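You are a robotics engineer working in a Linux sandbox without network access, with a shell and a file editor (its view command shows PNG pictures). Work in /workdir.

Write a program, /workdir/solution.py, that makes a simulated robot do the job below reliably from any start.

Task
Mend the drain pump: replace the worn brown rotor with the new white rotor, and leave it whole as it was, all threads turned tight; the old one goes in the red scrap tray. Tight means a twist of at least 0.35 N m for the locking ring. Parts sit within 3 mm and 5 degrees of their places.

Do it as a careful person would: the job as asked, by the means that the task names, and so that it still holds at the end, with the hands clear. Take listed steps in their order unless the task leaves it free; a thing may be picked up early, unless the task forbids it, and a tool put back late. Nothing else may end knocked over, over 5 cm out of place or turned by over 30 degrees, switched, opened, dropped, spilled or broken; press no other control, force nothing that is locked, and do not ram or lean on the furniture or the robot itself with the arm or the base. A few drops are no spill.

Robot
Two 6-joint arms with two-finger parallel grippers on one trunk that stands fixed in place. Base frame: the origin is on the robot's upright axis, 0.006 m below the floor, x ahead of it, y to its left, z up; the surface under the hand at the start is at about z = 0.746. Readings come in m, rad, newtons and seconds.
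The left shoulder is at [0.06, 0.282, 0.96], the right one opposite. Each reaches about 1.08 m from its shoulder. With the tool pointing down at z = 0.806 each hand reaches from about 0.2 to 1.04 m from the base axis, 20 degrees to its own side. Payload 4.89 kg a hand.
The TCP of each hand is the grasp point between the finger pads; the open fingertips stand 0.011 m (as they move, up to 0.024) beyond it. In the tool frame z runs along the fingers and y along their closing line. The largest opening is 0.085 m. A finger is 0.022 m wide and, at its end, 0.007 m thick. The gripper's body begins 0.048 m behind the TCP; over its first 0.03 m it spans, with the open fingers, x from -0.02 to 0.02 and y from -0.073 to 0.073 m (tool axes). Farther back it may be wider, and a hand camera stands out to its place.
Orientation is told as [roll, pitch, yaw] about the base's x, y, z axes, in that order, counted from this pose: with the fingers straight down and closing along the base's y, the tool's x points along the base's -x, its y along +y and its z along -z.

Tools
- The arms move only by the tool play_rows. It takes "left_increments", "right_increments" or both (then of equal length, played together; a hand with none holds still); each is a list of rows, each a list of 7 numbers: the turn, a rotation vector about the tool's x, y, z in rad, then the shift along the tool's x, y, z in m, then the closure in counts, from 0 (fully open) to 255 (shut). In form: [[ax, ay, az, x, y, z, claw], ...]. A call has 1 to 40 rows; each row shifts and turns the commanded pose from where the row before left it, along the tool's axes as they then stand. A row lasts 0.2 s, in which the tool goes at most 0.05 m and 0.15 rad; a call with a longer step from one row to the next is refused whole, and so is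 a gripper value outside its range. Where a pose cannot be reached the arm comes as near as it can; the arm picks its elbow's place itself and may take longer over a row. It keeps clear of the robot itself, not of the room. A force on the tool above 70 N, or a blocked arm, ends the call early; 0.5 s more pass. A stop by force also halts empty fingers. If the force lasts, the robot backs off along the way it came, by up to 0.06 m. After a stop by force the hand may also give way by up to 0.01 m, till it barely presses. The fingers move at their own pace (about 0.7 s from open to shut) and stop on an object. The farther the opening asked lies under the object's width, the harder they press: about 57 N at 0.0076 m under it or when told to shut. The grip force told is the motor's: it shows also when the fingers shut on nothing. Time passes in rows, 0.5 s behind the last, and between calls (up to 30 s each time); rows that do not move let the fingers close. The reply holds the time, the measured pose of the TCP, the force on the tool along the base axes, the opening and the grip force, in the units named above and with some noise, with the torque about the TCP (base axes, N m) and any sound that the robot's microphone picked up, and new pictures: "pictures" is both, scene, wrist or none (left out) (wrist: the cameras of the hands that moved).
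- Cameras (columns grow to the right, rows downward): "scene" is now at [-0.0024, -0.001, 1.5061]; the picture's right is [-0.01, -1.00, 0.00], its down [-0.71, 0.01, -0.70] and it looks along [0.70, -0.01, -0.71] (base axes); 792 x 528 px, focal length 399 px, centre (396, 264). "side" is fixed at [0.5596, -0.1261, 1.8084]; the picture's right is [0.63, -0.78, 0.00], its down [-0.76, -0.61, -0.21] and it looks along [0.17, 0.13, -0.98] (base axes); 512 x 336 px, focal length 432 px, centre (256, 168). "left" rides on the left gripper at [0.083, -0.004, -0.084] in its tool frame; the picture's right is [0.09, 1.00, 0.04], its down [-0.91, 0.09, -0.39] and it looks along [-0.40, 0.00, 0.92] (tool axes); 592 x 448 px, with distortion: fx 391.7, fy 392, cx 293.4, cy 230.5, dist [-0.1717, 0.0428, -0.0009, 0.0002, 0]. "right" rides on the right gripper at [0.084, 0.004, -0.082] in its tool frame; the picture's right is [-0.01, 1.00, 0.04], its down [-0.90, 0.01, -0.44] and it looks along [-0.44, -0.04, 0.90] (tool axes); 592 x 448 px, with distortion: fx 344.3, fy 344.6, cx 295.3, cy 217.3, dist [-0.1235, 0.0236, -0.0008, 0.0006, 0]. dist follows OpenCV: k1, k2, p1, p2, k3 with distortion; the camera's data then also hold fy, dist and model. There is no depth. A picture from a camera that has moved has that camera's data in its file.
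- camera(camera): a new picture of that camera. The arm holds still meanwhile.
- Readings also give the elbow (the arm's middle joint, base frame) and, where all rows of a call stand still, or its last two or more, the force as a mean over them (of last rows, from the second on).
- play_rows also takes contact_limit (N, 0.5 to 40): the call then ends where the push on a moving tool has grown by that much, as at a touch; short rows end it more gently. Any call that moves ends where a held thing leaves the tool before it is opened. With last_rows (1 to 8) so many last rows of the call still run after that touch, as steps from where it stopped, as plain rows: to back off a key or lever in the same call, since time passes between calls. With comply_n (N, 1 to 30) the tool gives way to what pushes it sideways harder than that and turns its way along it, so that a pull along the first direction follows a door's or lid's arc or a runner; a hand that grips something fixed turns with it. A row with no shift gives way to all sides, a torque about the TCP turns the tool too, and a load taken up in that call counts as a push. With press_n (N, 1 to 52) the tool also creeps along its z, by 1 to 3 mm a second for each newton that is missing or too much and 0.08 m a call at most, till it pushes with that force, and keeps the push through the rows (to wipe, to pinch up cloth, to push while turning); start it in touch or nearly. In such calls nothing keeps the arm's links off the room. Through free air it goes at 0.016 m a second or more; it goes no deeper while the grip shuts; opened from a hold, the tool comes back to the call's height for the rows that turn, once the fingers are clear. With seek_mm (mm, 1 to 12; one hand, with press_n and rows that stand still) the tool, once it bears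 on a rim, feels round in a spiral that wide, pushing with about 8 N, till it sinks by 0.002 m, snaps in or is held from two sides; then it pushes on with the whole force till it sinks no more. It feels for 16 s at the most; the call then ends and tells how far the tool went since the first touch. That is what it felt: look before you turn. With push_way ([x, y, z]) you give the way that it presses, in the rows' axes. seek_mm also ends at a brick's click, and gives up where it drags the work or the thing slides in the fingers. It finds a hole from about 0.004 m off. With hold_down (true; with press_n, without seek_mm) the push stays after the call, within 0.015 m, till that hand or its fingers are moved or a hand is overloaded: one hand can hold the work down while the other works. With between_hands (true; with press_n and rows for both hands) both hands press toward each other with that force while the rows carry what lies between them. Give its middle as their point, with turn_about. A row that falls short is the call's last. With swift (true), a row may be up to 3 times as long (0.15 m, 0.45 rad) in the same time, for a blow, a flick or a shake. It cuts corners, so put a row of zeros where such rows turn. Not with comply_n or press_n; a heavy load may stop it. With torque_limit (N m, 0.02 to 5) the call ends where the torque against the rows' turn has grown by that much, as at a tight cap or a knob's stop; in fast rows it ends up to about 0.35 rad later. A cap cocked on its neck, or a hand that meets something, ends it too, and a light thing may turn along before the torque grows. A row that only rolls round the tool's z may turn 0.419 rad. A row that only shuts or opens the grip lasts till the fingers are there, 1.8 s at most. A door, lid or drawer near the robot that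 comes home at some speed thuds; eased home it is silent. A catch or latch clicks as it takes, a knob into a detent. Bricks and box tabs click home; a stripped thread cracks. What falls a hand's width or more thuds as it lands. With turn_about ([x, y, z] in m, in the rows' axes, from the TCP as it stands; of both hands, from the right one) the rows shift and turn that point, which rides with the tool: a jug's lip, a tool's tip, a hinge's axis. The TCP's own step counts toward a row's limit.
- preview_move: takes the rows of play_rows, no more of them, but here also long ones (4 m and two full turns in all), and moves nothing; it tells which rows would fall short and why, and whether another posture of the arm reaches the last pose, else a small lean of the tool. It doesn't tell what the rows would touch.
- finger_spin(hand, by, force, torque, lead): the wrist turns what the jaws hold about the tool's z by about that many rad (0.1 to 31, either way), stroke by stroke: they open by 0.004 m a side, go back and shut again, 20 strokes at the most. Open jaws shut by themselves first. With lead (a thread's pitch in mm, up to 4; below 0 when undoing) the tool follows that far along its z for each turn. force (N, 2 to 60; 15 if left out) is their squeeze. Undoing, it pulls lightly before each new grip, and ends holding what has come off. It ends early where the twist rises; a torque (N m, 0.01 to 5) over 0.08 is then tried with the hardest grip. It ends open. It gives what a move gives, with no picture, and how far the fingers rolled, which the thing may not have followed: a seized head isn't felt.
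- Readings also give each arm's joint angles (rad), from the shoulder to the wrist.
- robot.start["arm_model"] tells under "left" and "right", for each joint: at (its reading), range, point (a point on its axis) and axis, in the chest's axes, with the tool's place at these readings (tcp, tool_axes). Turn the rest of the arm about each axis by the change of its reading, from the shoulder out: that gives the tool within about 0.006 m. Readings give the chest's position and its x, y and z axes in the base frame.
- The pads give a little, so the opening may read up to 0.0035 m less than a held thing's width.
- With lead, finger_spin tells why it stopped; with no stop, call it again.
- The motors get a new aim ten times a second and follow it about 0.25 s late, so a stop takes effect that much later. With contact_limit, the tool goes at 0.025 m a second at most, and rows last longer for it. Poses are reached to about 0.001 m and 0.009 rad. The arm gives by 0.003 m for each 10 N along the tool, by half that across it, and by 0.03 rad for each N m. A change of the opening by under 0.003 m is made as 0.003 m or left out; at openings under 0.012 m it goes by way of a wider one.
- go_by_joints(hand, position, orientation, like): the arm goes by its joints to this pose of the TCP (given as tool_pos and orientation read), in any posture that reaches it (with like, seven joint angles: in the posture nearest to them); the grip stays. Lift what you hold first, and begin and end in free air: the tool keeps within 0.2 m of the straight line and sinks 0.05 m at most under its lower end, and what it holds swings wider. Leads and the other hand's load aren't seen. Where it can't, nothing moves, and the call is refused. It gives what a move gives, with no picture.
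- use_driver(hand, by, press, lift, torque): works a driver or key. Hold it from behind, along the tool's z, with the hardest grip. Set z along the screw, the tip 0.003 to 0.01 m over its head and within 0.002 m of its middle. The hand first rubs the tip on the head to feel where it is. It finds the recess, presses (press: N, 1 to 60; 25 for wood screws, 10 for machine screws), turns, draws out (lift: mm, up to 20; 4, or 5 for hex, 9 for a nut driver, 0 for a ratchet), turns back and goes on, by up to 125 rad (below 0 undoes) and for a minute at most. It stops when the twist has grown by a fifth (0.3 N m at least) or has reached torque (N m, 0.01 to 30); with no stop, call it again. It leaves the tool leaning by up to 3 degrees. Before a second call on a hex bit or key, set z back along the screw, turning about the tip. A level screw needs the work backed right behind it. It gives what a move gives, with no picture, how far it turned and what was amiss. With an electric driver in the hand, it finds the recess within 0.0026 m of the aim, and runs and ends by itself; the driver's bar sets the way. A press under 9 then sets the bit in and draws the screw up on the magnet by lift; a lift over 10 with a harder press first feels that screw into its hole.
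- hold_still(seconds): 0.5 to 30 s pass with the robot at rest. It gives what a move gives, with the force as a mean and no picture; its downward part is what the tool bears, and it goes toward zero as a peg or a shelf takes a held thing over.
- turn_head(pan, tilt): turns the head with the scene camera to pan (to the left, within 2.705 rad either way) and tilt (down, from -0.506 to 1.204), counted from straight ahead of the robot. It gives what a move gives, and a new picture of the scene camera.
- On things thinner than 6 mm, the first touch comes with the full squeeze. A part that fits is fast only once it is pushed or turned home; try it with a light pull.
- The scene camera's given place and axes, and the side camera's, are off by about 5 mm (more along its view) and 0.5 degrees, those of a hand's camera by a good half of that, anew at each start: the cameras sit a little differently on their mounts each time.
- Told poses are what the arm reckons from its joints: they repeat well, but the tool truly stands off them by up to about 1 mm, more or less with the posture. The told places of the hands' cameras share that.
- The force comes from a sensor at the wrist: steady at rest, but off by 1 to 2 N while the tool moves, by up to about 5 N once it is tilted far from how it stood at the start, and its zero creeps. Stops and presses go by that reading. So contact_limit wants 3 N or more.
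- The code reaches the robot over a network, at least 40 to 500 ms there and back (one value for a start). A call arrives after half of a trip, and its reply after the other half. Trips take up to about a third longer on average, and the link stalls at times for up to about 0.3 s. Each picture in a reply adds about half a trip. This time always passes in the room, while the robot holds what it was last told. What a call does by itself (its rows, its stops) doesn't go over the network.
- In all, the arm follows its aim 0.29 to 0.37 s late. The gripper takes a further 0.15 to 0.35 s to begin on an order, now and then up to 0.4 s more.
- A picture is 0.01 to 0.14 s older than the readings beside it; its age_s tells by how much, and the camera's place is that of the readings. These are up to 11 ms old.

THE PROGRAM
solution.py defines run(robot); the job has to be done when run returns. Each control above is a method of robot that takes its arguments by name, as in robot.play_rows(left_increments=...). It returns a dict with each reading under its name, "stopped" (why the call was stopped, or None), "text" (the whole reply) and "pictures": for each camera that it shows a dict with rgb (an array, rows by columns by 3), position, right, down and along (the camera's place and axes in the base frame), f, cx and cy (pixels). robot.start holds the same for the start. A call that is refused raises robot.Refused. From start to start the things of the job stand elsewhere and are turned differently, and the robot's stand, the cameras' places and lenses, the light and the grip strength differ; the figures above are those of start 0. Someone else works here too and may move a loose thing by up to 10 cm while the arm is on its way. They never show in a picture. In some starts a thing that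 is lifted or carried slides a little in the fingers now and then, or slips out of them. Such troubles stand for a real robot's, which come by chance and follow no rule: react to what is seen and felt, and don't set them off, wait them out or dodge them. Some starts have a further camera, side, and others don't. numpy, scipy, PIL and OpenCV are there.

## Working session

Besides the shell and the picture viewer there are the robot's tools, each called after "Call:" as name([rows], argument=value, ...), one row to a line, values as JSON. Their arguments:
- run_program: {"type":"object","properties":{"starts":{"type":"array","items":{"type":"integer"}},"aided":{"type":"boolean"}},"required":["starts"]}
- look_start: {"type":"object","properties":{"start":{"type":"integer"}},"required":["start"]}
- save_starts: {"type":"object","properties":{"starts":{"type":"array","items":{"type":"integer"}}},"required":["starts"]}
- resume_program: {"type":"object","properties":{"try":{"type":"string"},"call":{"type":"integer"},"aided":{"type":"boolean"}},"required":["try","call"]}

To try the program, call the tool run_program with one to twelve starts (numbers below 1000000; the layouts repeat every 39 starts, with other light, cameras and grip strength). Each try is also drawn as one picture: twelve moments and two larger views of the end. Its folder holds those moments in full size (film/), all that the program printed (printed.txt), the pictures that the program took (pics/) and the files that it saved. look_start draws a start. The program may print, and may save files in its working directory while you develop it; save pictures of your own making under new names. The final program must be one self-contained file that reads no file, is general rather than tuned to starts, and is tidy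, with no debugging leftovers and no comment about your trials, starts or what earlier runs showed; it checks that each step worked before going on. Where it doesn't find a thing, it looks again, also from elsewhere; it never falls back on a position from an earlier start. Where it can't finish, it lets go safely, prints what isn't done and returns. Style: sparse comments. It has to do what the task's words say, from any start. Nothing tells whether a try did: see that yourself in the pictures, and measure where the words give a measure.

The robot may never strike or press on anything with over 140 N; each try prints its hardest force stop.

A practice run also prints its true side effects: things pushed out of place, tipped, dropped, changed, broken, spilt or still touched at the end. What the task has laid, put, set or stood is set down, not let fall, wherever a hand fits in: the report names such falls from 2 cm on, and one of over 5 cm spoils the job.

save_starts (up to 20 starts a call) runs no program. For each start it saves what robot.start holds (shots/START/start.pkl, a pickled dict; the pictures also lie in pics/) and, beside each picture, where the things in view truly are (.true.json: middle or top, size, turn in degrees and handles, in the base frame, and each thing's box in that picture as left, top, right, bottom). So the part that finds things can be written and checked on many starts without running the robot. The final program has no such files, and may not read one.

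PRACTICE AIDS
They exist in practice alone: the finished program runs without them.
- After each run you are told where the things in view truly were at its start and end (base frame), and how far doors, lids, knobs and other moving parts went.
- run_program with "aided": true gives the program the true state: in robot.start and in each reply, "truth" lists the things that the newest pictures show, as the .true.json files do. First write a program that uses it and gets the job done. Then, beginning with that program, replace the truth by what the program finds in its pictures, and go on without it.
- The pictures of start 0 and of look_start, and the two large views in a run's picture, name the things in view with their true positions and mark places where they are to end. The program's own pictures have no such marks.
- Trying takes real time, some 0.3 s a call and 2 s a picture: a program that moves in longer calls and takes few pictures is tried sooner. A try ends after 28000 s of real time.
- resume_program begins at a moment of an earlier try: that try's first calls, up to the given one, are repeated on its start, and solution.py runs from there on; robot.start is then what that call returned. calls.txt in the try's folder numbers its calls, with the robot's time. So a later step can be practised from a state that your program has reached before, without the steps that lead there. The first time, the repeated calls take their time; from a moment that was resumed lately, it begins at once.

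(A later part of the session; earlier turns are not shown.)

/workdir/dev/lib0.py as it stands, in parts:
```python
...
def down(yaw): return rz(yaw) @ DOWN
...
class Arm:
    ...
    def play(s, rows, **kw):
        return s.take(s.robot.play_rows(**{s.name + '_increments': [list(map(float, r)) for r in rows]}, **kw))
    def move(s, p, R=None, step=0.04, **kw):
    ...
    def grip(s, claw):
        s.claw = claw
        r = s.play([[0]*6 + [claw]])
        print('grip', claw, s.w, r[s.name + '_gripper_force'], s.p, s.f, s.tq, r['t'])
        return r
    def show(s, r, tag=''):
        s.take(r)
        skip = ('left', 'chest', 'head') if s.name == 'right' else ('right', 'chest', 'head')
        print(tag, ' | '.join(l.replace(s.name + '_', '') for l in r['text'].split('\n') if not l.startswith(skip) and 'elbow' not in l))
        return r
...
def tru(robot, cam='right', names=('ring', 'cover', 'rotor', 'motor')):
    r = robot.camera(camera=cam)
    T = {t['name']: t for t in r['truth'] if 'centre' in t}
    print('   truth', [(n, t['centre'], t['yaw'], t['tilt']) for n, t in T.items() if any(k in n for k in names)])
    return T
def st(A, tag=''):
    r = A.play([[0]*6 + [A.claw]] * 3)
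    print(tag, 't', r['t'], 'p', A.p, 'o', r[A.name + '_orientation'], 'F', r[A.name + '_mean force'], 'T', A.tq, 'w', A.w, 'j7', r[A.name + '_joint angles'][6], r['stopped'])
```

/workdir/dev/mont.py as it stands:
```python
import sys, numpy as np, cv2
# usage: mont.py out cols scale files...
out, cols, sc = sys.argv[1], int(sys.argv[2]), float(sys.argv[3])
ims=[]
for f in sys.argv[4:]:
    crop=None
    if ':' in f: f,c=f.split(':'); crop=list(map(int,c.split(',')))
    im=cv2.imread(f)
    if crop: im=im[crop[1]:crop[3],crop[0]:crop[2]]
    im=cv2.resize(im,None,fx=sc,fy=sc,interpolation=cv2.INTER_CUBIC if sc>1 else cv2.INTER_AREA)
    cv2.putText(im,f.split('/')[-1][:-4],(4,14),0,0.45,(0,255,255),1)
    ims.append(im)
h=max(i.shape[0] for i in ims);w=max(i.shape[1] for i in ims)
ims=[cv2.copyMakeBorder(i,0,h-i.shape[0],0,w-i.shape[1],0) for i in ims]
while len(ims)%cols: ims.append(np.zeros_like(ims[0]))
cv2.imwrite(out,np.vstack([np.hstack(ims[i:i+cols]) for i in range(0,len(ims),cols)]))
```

```bash
cd /workdir; ls runs; grep -v "^move" runs/007*/printed.txt | cut -c1-330 | head -30; ls runs/007*/pics/*.png | xargs -n1 basename | tr '\n' ' '
```

```text
004_start0
005_start0
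006_start0
007_start0
   truth [('white rotor', [0.845, -0.194, 0.791], 3.0, 0), ('pump cover', [0.759, -0.041, 0.858], -43.0, 0), ('locking ring', [0.66, -0.08, 0.99], -128.0, 0), ('worn brown rotor', [0.759, -0.041, 0.823], -43.0, 0), ('pump motor', [0.781, -0.034, 0.8], -43.0, 0)]
 t: 138.9 | tool_pos: [0.62, -0.1304, 0.7669] | orientation: [-0.002, 0.0, -0.007] | ft_force: [0.0, 0.4, 0.4] | ft_torque: [-0.05, -0.01, 0.02] | width: 0.0607 | gripper_force: 55.8 | joint angles: [0.264, 0.641, 0.0, 1.768, 2.41, 1.573, 0.271] | right joints allow a turn about the tool's z of: [2.793, -3.316] | stopped in row 
grip 0 0.0848 0.1 [ 0.62   -0.1304  0.7669] [0.  0.5 0.3] [-0.07  0.01  0.01] 140.4
grip 255 0.0267 56.9 [ 0.7598 -0.0405  0.8818] [0.  1.  0.6] [-0.13 -0.01  0.02] 150.2
cover t 151.7 p [ 0.7598 -0.0405  0.8818] o [0.0, -0.002, 0.002] F [-0.01, 0.72, 0.61] T [-0.12  0.    0.01] w 0.0267 j7 0.326 None
lift t 154.8 p [ 0.7599 -0.0405  0.8838] o [0.0, -0.002, 0.002] F [0.47, 0.52, -0.25] T [-0.07  0.04  0.01] w 0.0267 j7 0.326 None
lift t 157.3 p [ 0.7598 -0.0405  0.8859] o [0.0, -0.002, 0.002] F [-0.22, 0.31, -0.28] T [-0.05 -0.02  0.  ] w 0.0267 j7 0.326 None
lift t 160.2 p [ 0.7599 -0.0405  0.8876] o [0.0, -0.002, 0.002] F [-0.3, 0.53, -0.27] T [-0.08 -0.09 -0.01] w 0.0267 j7 0.326 None
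   truth [('white rotor', [0.845, -0.194, 0.791], 3.0, 0), ('pump cover', [0.659, -0.079, 0.976], -93.0, 0), ('locking ring', [0.621, -0.13, 0.756], -79.0, 0), ('worn brown rotor', [0.759, -0.041, 0.823], -43.0, 0), ('pump motor', [0.781, -0.034, 0.8], -43.0, 0)]
 t: 175.8 | tool_pos: [0.572, -0.0593, 0.8549] | orientation: [0.071, 0.071, -0.094] | ft_force: [0.4, 0.1, 0.6] | ft_torque: [0.0, 0.04, -0.01] | width: 0.0267 | gripper_force: 56.3 | joint angles: [0.361, 0.492, 0.0, 1.723, 2.183, 1.477, 0.456] | right joints allow a turn about the tool's z of: [2.443, -3.491] | stops so far: 
grip 0 0.0851 0.1 [ 0.5726 -0.0594  0.8549] [0.4 0.1 0.6] [-0.03  0.04  0.01] 177.6
grip 150 0.0356 0.0 [ 0.7593 -0.042   0.9206] [ 0.   0.5 -0.1] [-0.06  0.    0.  ] 184.9
grip 255 0.0149 56.6 [ 0.7592 -0.041   0.8668] [ 0.6  0.7 -0.2] [-0.07  0.07  0.01] 188.7
rotor t 190.2 p [ 0.7592 -0.041   0.8668] o [0.005, 0.002, 0.005] F [0.4, 0.69, 0.06] T [-0.08  0.05  0.02] w 0.0149 j7 0.321 None
lift t 193.3 p [ 0.7595 -0.0409  0.8698] o [0.005, 0.002, 0.005] F [-0.52, 0.27, -0.61] T [-0.03 -0.09  0.01] w 0.0149 j7 0.321 None
lift t 195.9 p [ 0.7595 -0.041   0.8726] o [0.005, 0.002, 0.005] F [0.02, 0.09, -0.07] T [-0.02 -0.05  0.01] w 0.0149 j7 0.321 None
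lift t 198.5 p [ 0.7594 -0.0411  0.8754] o [0.005, 0.002, 0.005] F [0.05, 0.01, -0.63] T [-0.01 -0.03  0.01] w 0.0149 j7 0.321 None
lift t 201.0 p [ 0.7593 -0.041   0.8783] o [0.005, 0.002, 0.005] F [0.08, 0.01, -0.97] T [ 0.02  0.03 -0.01] w 0.0149 j7 0.321 None
lift t 203.6 p [ 0.7592 -0.0411  0.8821] o [0.005, 0.002, 0.005] F [0.06, 0.49, -0.89] T [-0.07 -0.01 -0.01] w 0.0149 j7 0.321 None
lift t 206.2 p [ 0.7592 -0.0409  0.8849] o [0.005, 0.002, 0.005] F [0.39, 0.14, -0.36] T [-0.02  0.04 -0.01] w 0.0149 j7 0.321 None
lift t 208.8 p [ 0.7594 -0.0409  0.8877] o [0.005, 0.002, 0.005] F [0.4, 0.22, -0.37] T [-0.06  0.04  0.  ] w 0.0149 j7 0.321 None
lift t 211.5 p [ 0.7594 -0.0409  0.8905] o [0.005, 0.002, 0.005] F [0.13, 0.21, -0.35] T [-0.03  0.   -0.01] w 0.0149 j7 0.321 None
   truth [('white rotor', [0.845, -0.194, 0.791], 3.0, 0), ('pump cover', [0.554, -0.05, 0.77], -53.0, 0), ('locking ring', [0.621, -0.13, 0.756], -79.0, 0), ('worn brown rotor', [0.66, -0.079, 0.956], -93.0, 0), ('pump motor', [0.781, -0.034, 0.8], -43.0, 0)]
 t: 227.0 | tool_pos: [0.6547, 0.0452, 0.9009] | orientation: [0.056, 0.049, -0.169] | ft_force: [0.9, -0.9, -1.3] | ft_torque: [0.08, 0.03, 0.0] | width: 0.0149 | gripper_force: 57.1 | joint angles: [0.461, 0.705, 0.0, 1.232, 1.93, 1.497, 0.632] | right joints allow a turn about the tool's z of: [2.269, -3.665] | stops so far: 
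grip 0 0.0848 0.0 [0.6548 0.0451 0.9009] [ 0.3 -0.3 -0.2] [ 0.05  0.02 -0.01] 228.9
   truth [('white rotor', [0.845, -0.194, 0.791], 3.0, 0), ('pump cover', [0.554, -0.05, 0.77], -53.0, 0), ('locking ring', [0.621, -0.13, 0.756], -79.0, 0), ('worn brown rotor', [0.63, 0.101, 0.78], 163.0, 76), ('pump motor', [0.781, -0.034, 0.8], -43.0, 0)]
085_right.png 086_left.png 090_right.png 093_left.png 095_left.png 097_left.png 098_left.png 104_right.png 108_right.png 113_right.png 123_right.png 125_left.png 128_left.png 130_left.png 131_left.png 137_right.png 140_right.png 146_right.png 167_right.png 169_left.png 172_left.png 174_left.png 175_left.png 180_right.png 184_right.png 186_right.png 188_right.png 189_right.png 
```

```bash
cd /workdir/runs/007_start0/pics; python3 /workdir/dev/mont.py /workdir/tmp/a.png 3 1.6 $(for n in 093 095 097 125 128 130 169 172 174; do echo ${n}_left.png:140,110,450,350; done); python3 /workdir/dev/mont.py /workdir/tmp/b.png 3 1 $(for n in 104 108 123 137 140 146 167 184 186; do echo ${n}_right.png; done)
```

```text
(no output)
```

View /workdir/tmp/a.png

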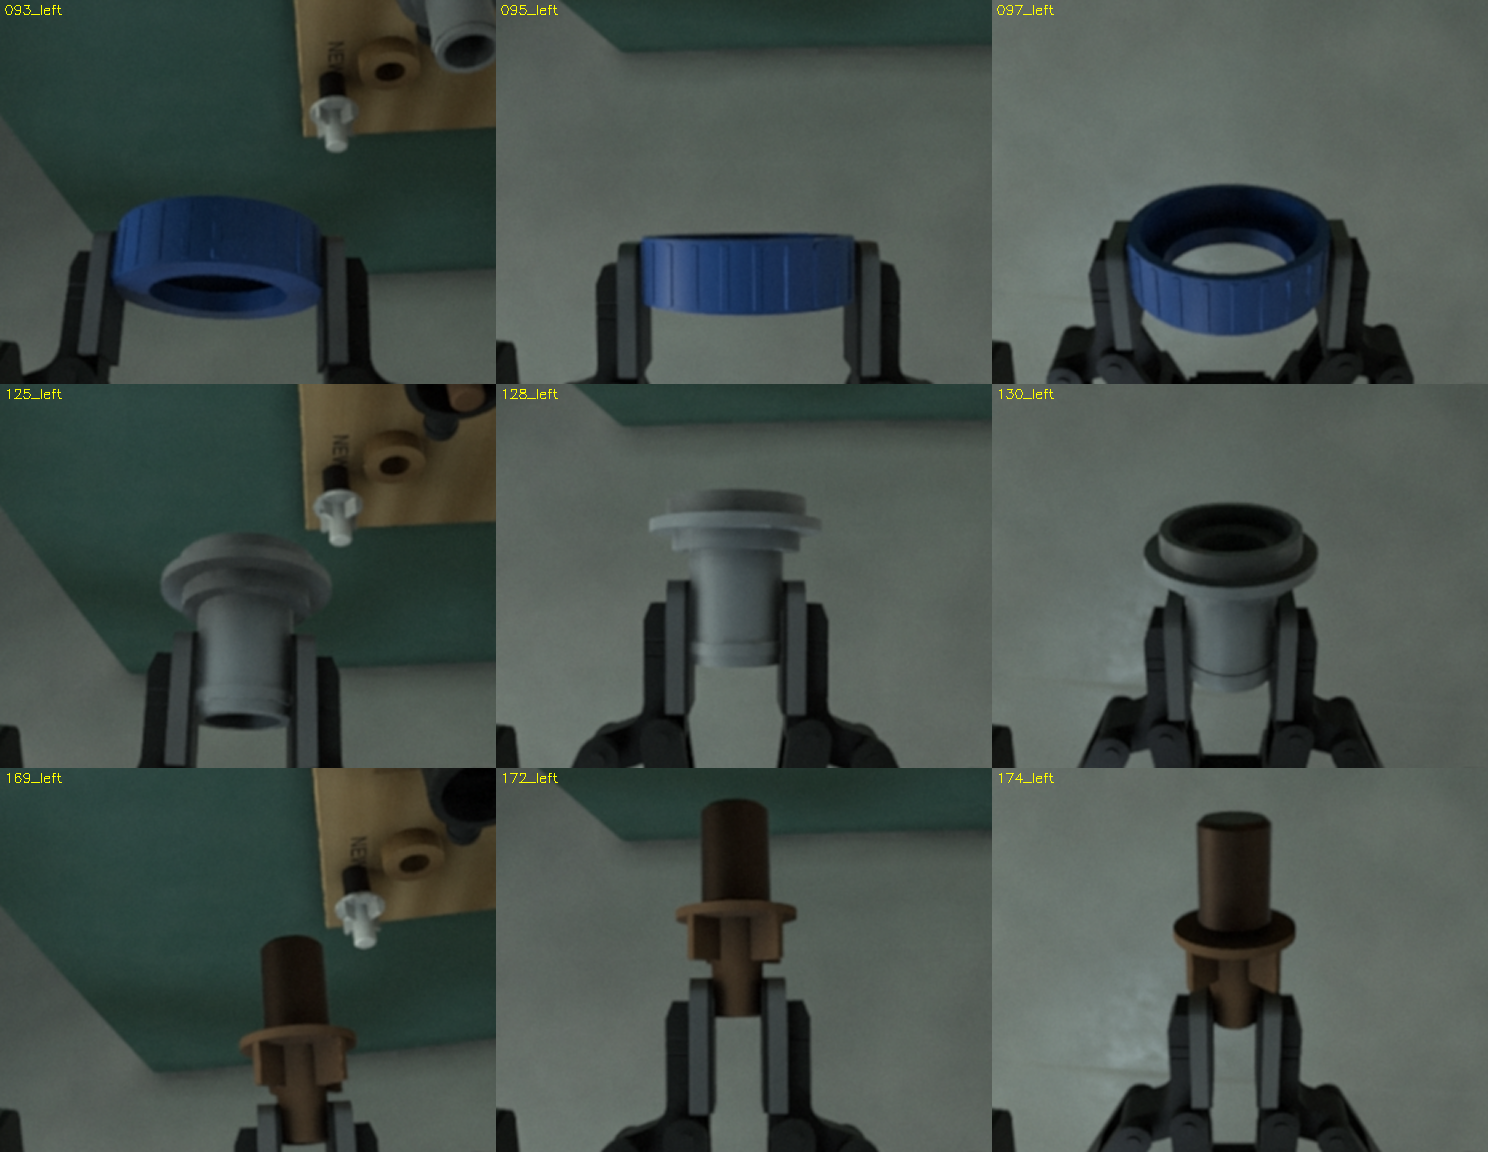

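View /workdir/tmp/b.png

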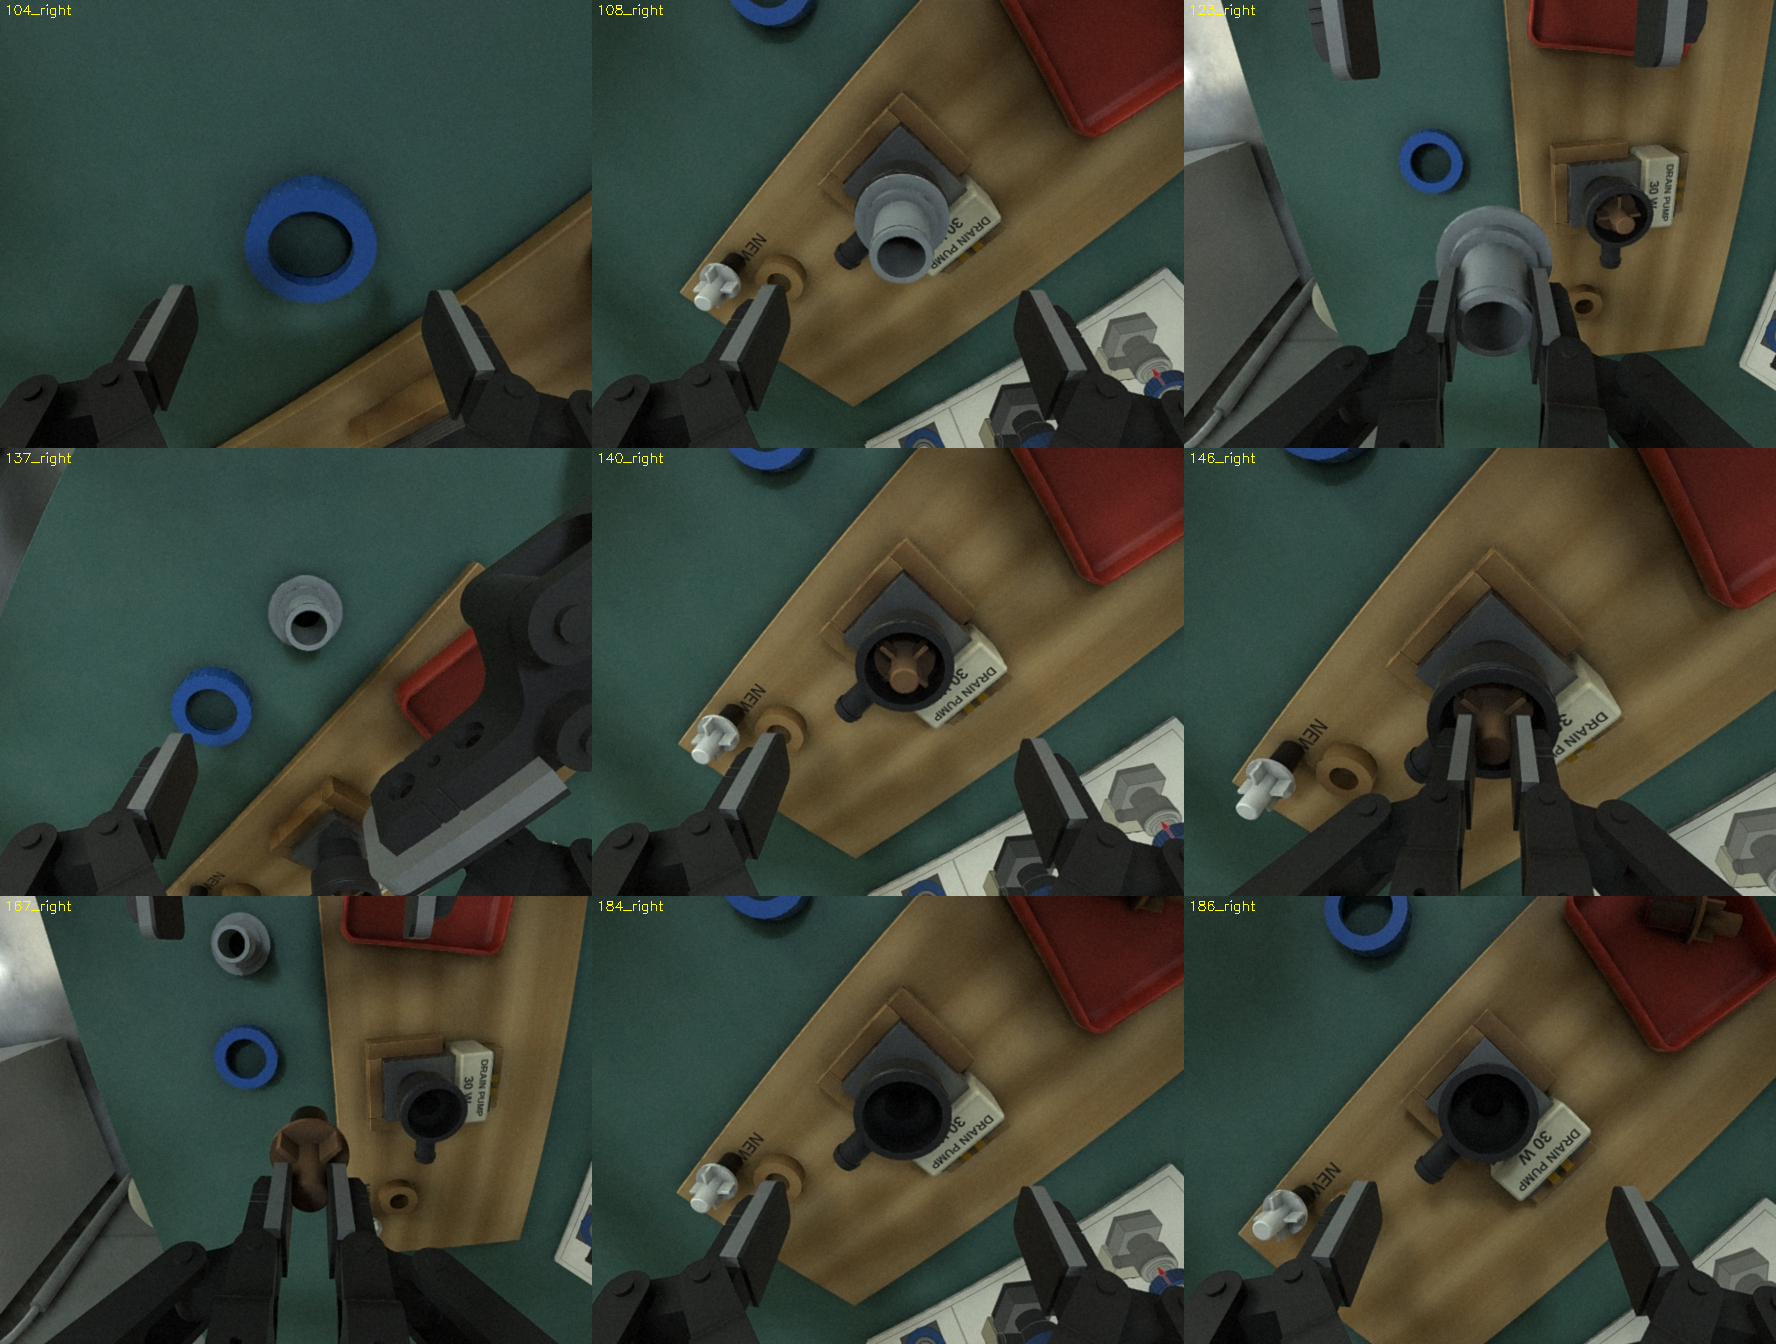

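```bash
cd /workdir; tail -3 runs/007_start0/calls.txt; cat dev/lib0.py > solution.py; cat >> solution.py <<'E'
def run(robot):
    st0 = robot.hold_still(seconds=0.5)
    robot.start.update({k: v for k, v in st0.items() if k != 'pictures'})
    robot.start['pictures'] = {}
    A = Arm(robot, 'right'); L = Arm(robot, 'left')
    d = np.radians
    L.move(L.p + [-0.1, 0.15, 0.05]); L.move([0.45, 0.45, 1.08], down(0))
    c = np.array([0.7592, -0.041, 0])
    def fine(p):
        for i in range(3):
            A.move(p, down(0))
            if np.linalg.norm(A.p - p) < 0.0003: break
    def probe(z0, z1, offs):
        for o in offs:
            fine(c + [o[0] / 1000, o[1] / 1000, z0])
            r = A.move([A.p[0], A.p[1], z1], step=0.003, contact_limit=4)
            print('PROBE', o, ((A.p - c) * 1000).round(1), A.f, r['stopped'] is not None)
    A.move([0.80, -0.15, 0.95], down(0)); A.grip(100)
    fine(np.array([0.845, -0.194, 0.87]))
    A.move([0.845, -0.194, 0.822 + 0.012], step=0.01)
    A.grip(255)
    A.move([0.845, -0.194, 0.93]); robot.camera(camera='right')
    A.move(c + [0, 0, 0.93])
    probe(0.902, 0.862, [(0, 3), (0, -3), (0, 2), (0, -2), (0, 1.2), (0, -1.2), (0, 0)])
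    A.grip(100); A.move(c + [0, 0, 0.93]); tru(robot)
    A.move([0.554, -0.05, 0.93]); A.grip(50); fine(np.array([0.554, -0.05, 0.83])); A.move([0.554, -0.05, 0.793], step=0.01); A.grip(255)
    A.move([0.554, -0.05, 0.93]); A.move(c + [0, 0, 0.93])
    probe(0.893, 0.877, [(0, 2.5), (0, -2.5), (0, 1.5), (0, -1.5), (0, 0.8), (0, -0.8), (0, 0)])
    A.grip(0); A.move(c + [0, 0, 0.93]); tru(robot)
    A.move([0.6205, -0.1304, 0.93]); fine(np.array([0.6205, -0.1304, 0.8])); A.move([0.6205, -0.1304, 0.768], step=0.01); A.grip(255)
    A.move([0.6205, -0.1304, 0.93]); A.move(c + [0, 0, 0.93])
    probe(0.872, 0.85, [(0, 2.5), (0, -2.5), (0, 1.5), (0, -1.5), (0, 0)])
    tru(robot)
E
```

```text
155 238.4 s play_rows
156 238.7 s camera
157 239.2 s camera
```

Call:
resume_program(try="007_start0", call=155, aided=true)

```text
start 0: the program ran to its end; ended at 400 s after 113 calls; force stops 2, the hardest at 106 N; side effects: pump ring is still touched; pump worn was dropped, not set down; picture: runs/008_start0/film.png
truly, at the start (base frame, m): white rotor middle [0.845, -0.194, 0.791], turned 3.0 degrees; pump cover middle [0.759, -0.041, 0.858], turned -44.0 degrees; locking ring middle [0.759, -0.041, 0.842], turned -44.0 degrees; worn brown rotor middle [0.759, -0.041, 0.823], turned -44.0 degrees; red scrap tray top [0.64, 0.094, 0.763], turned 127.0 degrees; long silver link middle [0.543, 0.294, 0.759], turned -148.0 degrees; red scrap tray middle [0.64, 0.094, 0.772], turned 127.0 degrees; pump motor middle [0.781, -0.034, 0.8], turned -44.0 degrees
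truly, at the end (base frame, m): white rotor middle [0.76, -0.041, 0.823], turned 3.0 degrees; pump cover middle [0.759, -0.041, 0.858], turned -53.0 degrees; locking ring middle [0.76, -0.041, 0.853], turned -79.0 degrees; worn brown rotor middle [0.63, 0.101, 0.78], turned 163.0 degrees; red scrap tray top [0.64, 0.094, 0.763], turned 127.0 degrees; pump motor middle [0.781, -0.034, 0.8], turned -43.0 degrees; pump work board middle [0.789, -0.01, 0.764], turned -44.0 degrees; red scrap tray middle [0.64, 0.094, 0.772], turned 127.0 degrees; drain pump leaflet middle [1.066, 0.132, 0.879], turned -46.0 degrees; long silver link middle [0.543, 0.294, 0.759], turned -148.0 degrees
1  0.  ] None [0.7 0.9 0.1]
move right [ 0.7592 -0.0435  0.872 ] err [ 0.2  0.5 -0.8] [-0.17  0.11  0.  ] None [ 0.6  0.3 -0.2]
move right [ 0.7594 -0.043   0.85  ] err [ 0.   0.2 16.1] [ 0.06 -0.   -0.  ] stopped in row 5 (right hand): the force on the tool changed by as much as was asked; the commanded pose now lies on the row's line, as far along as the tool got [0.  0.8 0.9]
PROBE (0, -2.5) [ 2.000e-01 -1.800e+00  8.661e+02] [0.  0.8 0.9] True
move right [ 0.7592 -0.0395  0.872 ] err [ 0.3 -0.3 -0.7] [ 0.4   0.11 -0.  ] None [-0.1 -0.1 -0.8]
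move right [ 0.7592 -0.0395  0.872 ] err [-0.7 -0.6  0.8] [-0.17 -0.4  -0.  ] None [ 0.4  0.1 -0.5]
move right [ 0.7592 -0.0395  0.872 ] err [ 0.5 -0.3  0. ] [-0.11  0.11  0.  ] None [0.3 0.  0.4]
move right [ 0.7597 -0.0398  0.85  ] err [-0.4  0.8 15.9] [-0.06  0.    0.  ] stopped in row 5 (right hand): the force on the tool changed by as much as was asked; the commanded pose now lies on the row's line, as far along as the tool got [0.  0.5 0.7]
PROBE (0, 1.5) [1.000e-01 2.000e+00 8.659e+02] [0.  0.5 0.7] True
move right [ 0.7592 -0.0425  0.872 ] err [0.  0.1 0.5] [ 0.4   0.11 -0.  ] None [0.2 0.2 0. ]
move right [ 0.7592 -0.0425  0.872 ] err [-0.1 -0.1 -0.7] [-0.17  0.11  0.  ] None [ 0.3 -0.4  0.5]
move right [ 0.7592 -0.0425  0.872 ] err [ 0.3 -0.1  0.4] [-0.11  0.11  0.  ] None [ 0.1 -0.5  0.1]
move right [ 0.7595 -0.0426  0.85  ] err [-0.2  0.1 16. ] [0. 0. 0.] stopped in row 5 (right hand): the force on the tool changed by as much as was asked; the commanded pose now lies on the row's line, as far along as the tool got [ 0.6 -0.5  0.6]
PROBE (0, -1.5) [ 1.00e-01 -1.50e+00  8.66e+02] [ 0.6 -0.5  0.6] True
move right [ 0.7592 -0.041   0.872 ] err [ 0.2 -0.6 -0.2] [-0.11 -0.4  -0.  ] None [-0.2  0.2  0. ]
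move right [ 0.7592 -0.041   0.872 ] err [0.2 0.6 0. ] [ 0.4   0.11 -0.  ] None [-0.5  0.1  0.3]
move right [ 0.7592 -0.041   0.872 ] err [ 0.4 -0.4  0.1] [-0.11  0.11  0.  ] None [0.4 0.7 0.4]
move right [ 0.7596 -0.0414  0.85  ] err [-0.5  0.  16.1] [0. 0. 0.] stopped in row 4 (right hand): the force on the tool changed by as much as was asked; the commanded pose now lies on the row's line, as far along as the tool got [-0.2  0.4  0.4]
PROBE (0, 0) [-1.000e-01 -4.000e-01  8.661e+02] [-0.2  0.4  0.4] True
   truth [('white rotor', [0.76, -0.041, 0.823], 3.0, 0), ('pump cover', [0.759, -0.041, 0.858], -53.0, 0), ('locking ring', [0.76, -0.041, 0.853], -79.0, 0), ('pump motor', [0.781, -0.034, 0.8], -43.0, 0)]
```

```bash
cd /workdir; grep -v "^move" runs/008*/printed.txt | cut -c1-330 | head -50; grep "^move" runs/008*/printed.txt | cut -c1-90 | sed -n 8,30p
```

```text
grip 100 0.0521 0.2 [ 0.7997 -0.15    0.9497] [0.4 0.5 0.2] [-0.07  0.05  0.  ] 250.0
grip 255 0.0149 57.1 [ 0.8452 -0.1939  0.8345] [0.2 0.2 0.2] [-0.02  0.04  0.  ] 259.0
PROBE (0, 3) [5.000e-01 2.200e+00 8.957e+02] [ 0.7 -0.8 -0.3] True
PROBE (0, -3) [  0.   -2.8 896.6] [0.6 0.4 1. ] True
PROBE (0, 2) [  1.1   1.9 895.7] [ 1.  -0.7  0.1] True
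PROBE (0, -2) [-2.00e-01 -1.80e+00  8.96e+02] [0.2 1.3 0.3] True
PROBE (0, 1.2) [3.000e-01 6.000e-01 8.665e+02] [0.3 0.2 0.9] True
PROBE (0, -1.2) [ 4.000e-01 -1.100e+00  8.666e+02] [0.3 0.7 0. ] True
PROBE (0, 0) [9.000e-01 4.000e-01 8.667e+02] [-0.3  0.   1.2] True
grip 100 0.0521 0.1 [ 0.7601 -0.0406  0.8667] [-0.4 -0.2  0.6] [ 0.02 -0.06  0.01] 305.1
   truth [('white rotor', [0.76, -0.041, 0.823], 3.0, 0), ('pump cover', [0.554, -0.05, 0.77], -53.0, 0), ('locking ring', [0.621, -0.13, 0.756], -79.0, 0), ('worn brown rotor', [0.63, 0.101, 0.78], 163.0, 76), ('pump motor', [0.781, -0.034, 0.8], -43.0, 0)]
grip 50 0.0693 0.0 [ 0.5543 -0.0506  0.9298] [ 0.3 -0.2  0.4] [0.04 0.02 0.  ] 310.6
grip 255 0.0271 56.7 [ 0.5542 -0.0501  0.7944] [-0.6  0.4  0.4] [-0.05 -0.09  0.01] 318.0
PROBE (0, 2.5) [-5.000e-01  2.200e+00  8.889e+02] [-0.5  0.3  1.4] True
PROBE (0, -2.5) [  0.   -1.4 888.9] [0.1 0.7 0.3] True
PROBE (0, 1.5) [1.000e-01 1.800e+00 8.889e+02] [0.5 0.  0.8] True
PROBE (0, -1.5) [ 2.000e-01 -1.400e+00  8.887e+02] [0.2 0.4 0.8] True
PROBE (0, 0.8) [3.000e-01 0.000e+00 8.849e+02] [ 0.   0.3 -0.1] True
PROBE (0, -0.8) [ 3.000e-01 -1.000e-01  8.826e+02] [ 0.2 -0.7  0.9] True
PROBE (0, 0) [6.000e-01 1.000e-01 8.828e+02] [0.6 0.  0.2] True
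grip 0 0.0851 0.1 [ 0.7597 -0.0409  0.8828] [ 0.5 -0.5  0.4] [0.07 0.04 0.02] 358.7
   truth [('white rotor', [0.76, -0.041, 0.823], 3.0, 0), ('pump cover', [0.759, -0.041, 0.858], -53.0, 0), ('locking ring', [0.621, -0.13, 0.756], -79.0, 0), ('worn brown rotor', [0.63, 0.101, 0.78], 163.0, 76), ('pump motor', [0.781, -0.034, 0.8], -43.0, 0)]
grip 255 0.0607 56.5 [ 0.6197 -0.1301  0.7684] [0.2 0.4 0.2] [-0.06  0.02  0.01] 370.3
PROBE (0, 2.5) [ -1.1   2.2 866.5] [0.1 0.4 0.9] True
PROBE (0, -2.5) [ 2.000e-01 -1.800e+00  8.661e+02] [0.  0.8 0.9] True
PROBE (0, 1.5) [1.000e-01 2.000e+00 8.659e+02] [0.  0.5 0.7] True
PROBE (0, -1.5) [ 1.00e-01 -1.50e+00  8.66e+02] [ 0.6 -0.5  0.6] True
PROBE (0, 0) [-1.000e-01 -4.000e-01  8.661e+02] [-0.2  0.4  0.4] True
   truth [('white rotor', [0.76, -0.041, 0.823], 3.0, 0), ('pump cover', [0.759, -0.041, 0.858], -53.0, 0), ('locking ring', [0.76, -0.041, 0.853], -79.0, 0), ('pump motor', [0.781, -0.034, 0.8], -43.0, 0)]
move right [ 0.845 -0.194  0.93 ] err [-0.4 -0.2 -0.1] [0.   0.06 0.11] None [ 0.1 -0.4 -0
move right [ 0.7592 -0.041   0.93  ] err [ 0.4 -0.3 -0.5] [-0.   -0.06 -0.11] None [ 0.2  
move right [ 0.7592 -0.038   0.902 ] err [0.1 0.4 0.1] [-0.29  0.17  0.4 ] None [-0.2  0. 
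move right [ 0.7592 -0.038   0.902 ] err [0.  0.4 0. ] [ 0.29 -0.29  0.  ] None [ 0.2  0. 
move right [ 0.7592 -0.038   0.902 ] err [ 0.1 -0.6 -0.4] [-0.29  0.29 -0.11] None [ 0.3  
move right [ 0.7593 -0.0386  0.862 ] err [ 0.4 -0.2 33.7] [-0.11 -0.06  0.  ] stopped in r
move right [ 0.7592 -0.044   0.902 ] err [-1.2  0.3 -0.1] [ 0.11  0.17 -0.  ] None [ 0.8 -
move right [ 0.7592 -0.044   0.902 ] err [ 0.   0.2 -0.3] [ 0.06 -0.29  0.  ] None [ 0.2 -
move right [ 0.7592 -0.044   0.902 ] err [-0.1  0.2 -0.5] [ 0.11  0.29 -0.  ] None [-0.2 -
move right [ 0.7591 -0.0438  0.862 ] err [ 0.1  0.  34.6] [ 0.   -0.06  0.  ] stopped in r
move right [ 0.7592 -0.039   0.902 ] err [-0.1 -0.8  0.1] [ 0.11 -0.29  0.  ] None [-0.1 -
move right [ 0.7592 -0.039   0.902 ] err [-0.2  0.4 -0.2] [ 0.06  0.23 -0.  ] None [-0.3 -
move right [ 0.7592 -0.039   0.902 ] err [0.2 0.5 0.2] [ 0.06  0.23 -0.  ] None [ 0.2  0.3
move right [ 0.7594 -0.0385  0.862 ] err [ 0.9 -0.6 33.7] [-0.06 -0.    0.  ] stopped in r
move right [ 0.7592 -0.043   0.902 ] err [-0.2  0.5  0. ] [ 0.11 -0.29  0.  ] None [ 0.4  
move right [ 0.7592 -0.043   0.902 ] err [-0.1 -0.5  0.8] [-0.4   0.11  0.  ] None [ 0.   
move right [ 0.7592 -0.043   0.902 ] err [-0.1  0.2 -0.2] [ 0.11 -0.29  0.  ] None [ 0.4 -
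move right [ 0.7591 -0.0428  0.862 ] err [-0.1  0.  34. ] [ 0.11 -0.   -0.11] stopped in r
move right [ 0.7592 -0.0398  0.902 ] err [-0.1  0.  -0.8] [ 0.11  0.17 -0.  ] None [-0.1  
move right [ 0.7592 -0.0398  0.902 ] err [ 0.1  0.  -0.1] [ 0.11  0.17 -0.  ] None [-0.4 -
move right [ 0.7593 -0.0398  0.862 ] err [ 0.2 -0.6  4.5] [ 0.   -0.   -0.11] stopped in r
move right [ 0.7592 -0.0422  0.902 ] err [-0.4  0.2  0.2] [-0.4  -0.23 -0.12] None [ 0.2 -
move right [ 0.7592 -0.0422  0.902 ] err [-0.3  0.6  0.3] [0.11 0.23 0.52] None [ 0.   0.2
```

```bash
cd /workdir; cat dev/lib0.py > solution.py; cat >> solution.py <<'E'
def run(robot):
    np.set_printoptions(suppress=True, linewidth=200)
    A = Arm(robot, 'right')
    def seq(tag, row, n, **kw):
        p0, R0 = A.p, A.R
        out = []
        for i in range(n):
            A.play([list(row) + [0]], **kw)
            out.append([*(Rot.from_matrix(R0.T @ A.R).as_rotvec() * 1000), *(R0.T @ (A.p - p0) * 1000)])
        out = np.array(out).round(1)
        print(tag, row)
        for j in range(6):
            if np.abs(out[:, j]).max() > (1.5 if j < 3 else 0.25): print('   ', 'abcxyz'[j], out[:, j])
    seq('x', [0, 0, 0, 0.0002, 0, 0], 14)
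    seq('z', [0, 0, 0, 0, 0, 0.0002], 14)
    seq('rx', [0.002, 0, 0, 0, 0, 0], 12)
    A.move([0.76, -0.1, 0.95], down(0.7))
    seq('x', [0, 0, 0, 0.0002, 0, 0], 14)
    seq('-x', [0, 0, 0, -0.0002, 0, 0], 14)
    seq('y', [0, 0, 0, 0, 0.0002, 0], 12, contact_limit=5)
    seq('y', [0, 0, 0, 0, 0.0002, 0], 12, comply_n=5)
    seq('z', [0, 0, 0, 0, 0, 0.0032], 12)
    seq('rz', [0, 0, 0.002, 0, 0, 0], 12)
    seq('rz', [0, 0, 0.002, 0, 0, 0], 12, turn_about=[0.1, 0, 0])
E
```

```text
(no output)
```

Call:
run_program(starts=[0,1], aided=true)

```text
start 0: the program ran to its end; ended at 144 s after 129 calls; force stops 0; side effects: none; picture: runs/009_start0/film.png
truly, at the start (base frame, m): white rotor middle [0.845, -0.194, 0.791], turned 3.0 degrees; pump cover middle [0.759, -0.041, 0.858], turned -44.0 degrees; locking ring middle [0.759, -0.041, 0.842], turned -44.0 degrees; worn brown rotor middle [0.759, -0.041, 0.823], turned -44.0 degrees; red scrap tray top [0.64, 0.094, 0.763], turned 127.0 degrees; long silver link middle [0.543, 0.294, 0.759], turned -148.0 degrees; red scrap tray middle [0.64, 0.094, 0.772], turned 127.0 degrees; pump motor middle [0.781, -0.034, 0.8], turned -44.0 degrees
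truly, at the end (base frame, m): white rotor middle [0.845, -0.194, 0.791], turned 3.0 degrees; pump cover middle [0.759, -0.041, 0.858], turned -44.0 degrees; locking ring middle [0.759, -0.041, 0.842], turned -44.0 degrees; worn brown rotor middle [0.759, -0.041, 0.823], turned -44.0 degrees; red scrap tray top [0.64, 0.094, 0.763], turned 127.0 degrees; pump motor middle [0.781, -0.034, 0.8], turned -44.0 degrees; pump work board middle [0.789, -0.01, 0.764], turned -44.0 degrees; red scrap tray middle [0.64, 0.094, 0.772], turned 127.0 degrees; long silver link middle [0.543, 0.294, 0.759], turned -148.0 degrees; drain pump leaflet middle [1.066, 0.132, 0.879], turned -46.0 degrees
x [0, 0, 0, 0.0002, 0, 0]
    b [2. 2. 0. 0. 0. 0. 0. 0. 0. 0. 0. 0. 0. 0.]
    x [0.1 0.1 1.1 1.2 1.1 1.2 1.1 2.2 2.2 2.2 2.2 2.2 2.9 2.9]
    y [0.  0.  0.  0.  0.  0.  0.  0.2 0.2 0.2 0.2 0.2 0.3 0.2]
    z [-0.1  0.   0.   0.1  0.   0.   0.  -0.1 -0.1 -0.1 -0.1 -0.1 -0.3 -0.2]
z [0, 0, 0, 0, 0, 0.0002]
    b [0. 0. 0. 0. 0. 0. 0. 2. 0. 0. 0. 0. 2. 0.]
    z [0.  0.  1.2 1.2 1.1 1.2 1.1 2.2 2.1 2.1 2.1 2.1 3.2 3.1]
rx [0.002, 0, 0, 0, 0, 0]
    a [ 0.  0.  9.  9.  9.  9.  9. 18. 18. 18. 18. 26.]
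    b [0. 0. 0. 0. 2. 0. 0. 2. 2. 2. 2. 2.]
    y [ 0.   0.  -0.1  0.1  0.1  0.1  0.1  0.2  0.2  0.2  0.2  0.4]
move right [ 0.76 -0.1   0.95] err [-0.2  0.9  0.9] [0.   0.   0.06] None [-0.7  0.2  0.7]
x [0, 0, 0, 0.0002, 0, 0]
    b [-4. -4. -4. -4. -4. -4. -4. -4. -4. -4. -4. -4. -4. -4.]
    c [-1. -1. -1. -1. -1. -2. -2. -1. -1. -1. -1. -1. -2. -1.]
    x [0.5 0.5 0.5 1.3 1.2 1.7 1.7 1.8 1.8 1.8 1.8 2.6 3.5 3.5]
    y [-0.5 -0.5 -0.5 -1.4 -1.3 -0.5 -0.5 -0.6 -0.6 -0.6 -0.6 -1.2 -0.7 -0.7]
    z [ 0.3  0.3  0.3  0.1  0.1  0.2  0.2  0.2  0.2  0.2  0.2  0.3 -0.1  0. ]
-x [0, 0, 0, -0.0002, 0, 0]
    x [-0.   0.   0.  -1.  -1.8 -1.8 -1.9 -1.8 -1.9 -1.8 -2.5 -2.5 -3.2 -3.2]
    y [ 0.   0.   0.  -0.6  0.3  0.3  0.2  0.3  0.2  0.3 -0.4 -0.4  0.5  0.3]
y [0, 0, 0, 0, 0.0002, 0]
    x [0.  0.  0.  0.  0.  0.3 0.3 0.3 0.3 0.3 0.3 0.3]
    y [0.  0.  0.  0.  0.  1.5 1.5 1.5 1.5 1.5 1.5 1.5]
y [0, 0, 0, 0, 0.0002, 0]
    x [-0.  -0.  -0.  -0.  -0.  -0.  -0.  -0.7 -0.6 -0.   0.   0. ]
    y [1.4 1.4 1.4 1.4 1.4 1.4 1.4 2.2 2.1 3.  2.9 2.9]
z [0, 0, 0, 0, 0, 0.0032]
    a [-2. -2.  0.  0. -2. -2.  0.  0.  0. -2.  0.  0.]
    x [-0.1  0.3 -0.1 -0.1  0.   0.  -0.2 -0.3  0.2 -0.  -0.1 -0.1]
    z [ 3.2  6.4  9.6 12.4 16.7 19.7 22.8 25.8 28.7 31.8 35.  38.6]
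rz [0, 0, 0.002, 0, 0, 0]
    c [ 0.  0.  9.  9.  9.  9. 16. 18. 18. 18. 18. 26.]
rz [0, 0, 0.002, 0, 0, 0]
    a [ 0.  -0.   0.  -2.   0.   0.   0.   0.  -0.9  0.1  0.1  0.1]
    c [ 0. -1.  0.  9.  7.  9.  7.  9. 18. 18. 18. 18.]
    x [-0.1 -0.1 -0.1  0.1  0.   0.   0.   0.   0.7  0.6  0.6  0.6]
    y [-0.1 -0.1 -0.1 -1.2 -1.1 -1.1 -1.1 -1.1 -2.  -1.9 -1.9 -1.9]

start 1: the program ran to its end; ended at 121 s after 129 calls; force stops 0; side effects: none; picture: runs/009_start1/film.png
truly, at the start (base frame, m): white rotor middle [0.908, -0.215, 0.771], turned 59.0 degrees; pump cover middle [0.849, -0.019, 0.846], turned -49.0 degrees; locking ring middle [0.849, -0.019, 0.83], turned -49.0 degrees; red scrap tray top [0.762, 0.123, 0.758], turned 130.0 degrees; long silver link middle [0.69, 0.329, 0.755], turned -127.0 degrees; red scrap tray middle [0.762, 0.123, 0.766], turned 130.0 degrees
truly, at the end (base frame, m): white rotor middle [0.908, -0.215, 0.771], turned 59.0 degrees; pump cover middle [0.849, -0.019, 0.846], turned -49.0 degrees; locking ring middle [0.849, -0.019, 0.83], turned -49.0 degrees; red scrap tray top [0.762, 0.123, 0.758], turned 130.0 degrees; pump motor middle [0.87, -0.014, 0.792], turned -49.0 degrees; pump work board middle [0.88, 0.007, 0.758], turned -49.0 degrees; red scrap tray middle [0.762, 0.123, 0.766], turned 130.0 degrees; long silver link middle [0.69, 0.329, 0.755], turned -127.0 degrees; brown carton back bottom flap middle [0.63, -0.114, 0.603], turned to 0.0 degrees (shut 90.0, open 0.0); drain pump leaflet middle [1.13, 0.132, 0.875], turned -57.0 degrees
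truly, parts that move: brown carton back bottom flap turns from 90 (shut) to 0 (open) degrees: 0 at the start, 0 to 0 on the way, 0 at the end; brown carton right bottom flap turns from 90 (shut) to 0 (open) degrees: -0 at the start, -0 to -0 on the way, -0 at the end
x [0, 0, 0, 0.0002, 0, 0]
    x [0.  0.  0.9 1.  1.  1.  1.  1.  2.  2.  2.  2.  2.  3.1]
    y [-0.1 -0.1 -0.4 -0.5 -0.5 -0.5 -0.5 -0.5 -0.4 -0.4 -0.4 -0.4 -0.4 -0.3]
z [0, 0, 0, 0, 0, 0.0002]
    z [0.  0.  0.  1.1 1.  1.  1.  1.  2.  1.9 1.9 1.9 1.9 3.1]
rx [0.002, 0, 0, 0, 0, 0]
    a [ 0.  0.  9.  9.  9.  9.  9. 18. 18. 18. 18. 26.]
    b [ 0.  0.  0.  0.  0.  0.  0.  0.  0.  0.  0. -2.]
    y [0.  0.  0.  0.1 0.1 0.1 0.1 0.2 0.2 0.2 0.2 0.3]
move right [ 0.76 -0.1   0.95] err [ 0.2 -1.5  0.8] [ 0.27 -0.15  0.  ] None [ 0.1 -0.4  0. ]
x [0, 0, 0, 0.0002, 0, 0]
    x [-0.7 -0.7 -0.7  0.1  0.1  0.1  0.1  0.1  0.1  1.5  1.4  1.4  1.4  1.4]
    y [0.7 0.6 0.6 1.3 1.3 1.3 1.3 1.3 1.3 1.  1.1 1.1 1.1 1.1]
-x [0, 0, 0, -0.0002, 0, 0]
    x [ 0.   0.   0.   0.  -0.1 -1.5 -1.4 -1.5 -1.5 -1.5 -1.5 -1.4 -2.1 -2.1]
    y [-0.   0.   0.  -0.  -0.1  0.3  0.3  0.3  0.3  0.3  0.3  0.3 -0.2 -0.2]
    z [ 0.1  0.   0.   0.1  0.  -0.3 -0.2 -0.2 -0.2 -0.2 -0.2 -0.2  0.  -0.1]
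y [0, 0, 0, 0, 0.0002, 0]
    x [-0.7 -0.7 -0.7  0.1  0.1  0.1  0.1 -0.6 -0.5 -0.5 -0.5  0.1]
    y [0.6 0.6 0.6 1.1 1.1 1.1 1.1 2.  1.9 1.9 1.9 2.7]
    z [ 0.2  0.2  0.2 -0.2 -0.2 -0.2 -0.2  0.   0.   0.   0.  -0.3]
y [0, 0, 0, 0, 0.0002, 0]
    x [ 0.1  0.1 -0.8 -0.8 -0.8 -0.8 -0.8  0.  -0.6 -0.6 -0.6 -0.6]
    y [-0.1 -0.1  0.6  0.6  0.6  0.6  0.6  1.3  2.3  2.2  2.2  2.2]
    z [-0.  -0.   0.3  0.3  0.2  0.2  0.2  0.2  0.1  0.2  0.2  0.2]
z [0, 0, 0, 0, 0, 0.0032]
    z [ 3.1  6.4  9.5 12.7 15.7 18.9 22.1 25.3 29.4 32.4 35.6 38.5]
rz [0, 0, 0.002, 0, 0, 0]
    c [ 0.  0.  9.  9.  9.  9.  9. 18. 18. 18. 18. 26.]
rz [0, 0, 0.002, 0, 0, 0]
    b [ 0.  0.  0.  0.  2. -0. -0. -0.  1.  1.  1.  1.]
    c [ 0.  0.  0.  0.  9.  9.  9.  9. 18. 18. 18. 18.]
    x [-0.  -0.   0.   0.1 -0.2 -0.2 -0.2 -0.2  0.6  0.5  0.5  0.5]
    y [ 0.   0.   0.   0.1 -1.4 -1.4 -1.4 -1.4 -2.2 -2.2 -2.1 -2.1]
```

```bash
cd /workdir; tail -2 runs/008_start0/calls.txt; cat dev/lib0.py > solution.py; cat >> solution.py <<'E'
def run(robot):
    np.set_printoptions(suppress=True, linewidth=200)
    st0 = robot.hold_still(seconds=0.5)
    robot.start.update({k: v for k, v in st0.items() if k != 'pictures'})
    robot.start['pictures'] = {}
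    A = Arm(robot, 'right'); A.claw = 255
    c = np.array([0.7592, -0.041, 0])
    A.move(c + [0, 0, 0.872], down(0))
    A.move(c + [0.001, 0.0015, 0.869], down(2.8))
    r = A.show(A.play([[0]*6 + [255]] * 5, press_n=8, seek_mm=4), 'seek')
    print({k: v for k, v in r.items() if not k.startswith(('left', 'right', 'text', 'truth'))})
    tru(robot, names=('ring', 'motor'))
    for s in range(5):
        for i in range(4):
            a = 0.33
            kw = dict(press_n=5) if s == 0 else {}
            r = A.play([[0, 0, a, 0, 0, a / 2 / np.pi * 0.002, 255]] * 4 + [[0]*6 + [255]] * 2, torque_limit=0.25, **kw)
            print('  turn', s, i, r['t'], A.p, r['right_orientation'], A.f, A.tq, A.w, r['stopped'], [l for l in r['text'].split('\n') if 'sound' in l or 'hear' in l])
            if r['stopped']: break
        tru(robot, names=('ring', 'motor'))
        if r['stopped']: break
        A.grip(10)
        A.play([[0, 0, -0.33, 0, 0, 0, 10]] * 16)
        A.grip(255)
    A.show(r)
    st(A)
    for i in range(40):
        r = A.play([[0, 0, 0.02, 0, 0, 0, 255]])
        print('  ', r['right_orientation'], A.f, A.tq, A.w, r['stopped'], [l for l in r['text'].split('\n') if 'sound' in l or 'hear' in l])
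        if i % 10 == 9: tru(robot, names=('ring', 'motor'))
E
```

```text
267 399.5 s play_rows
268 399.8 s camera
```

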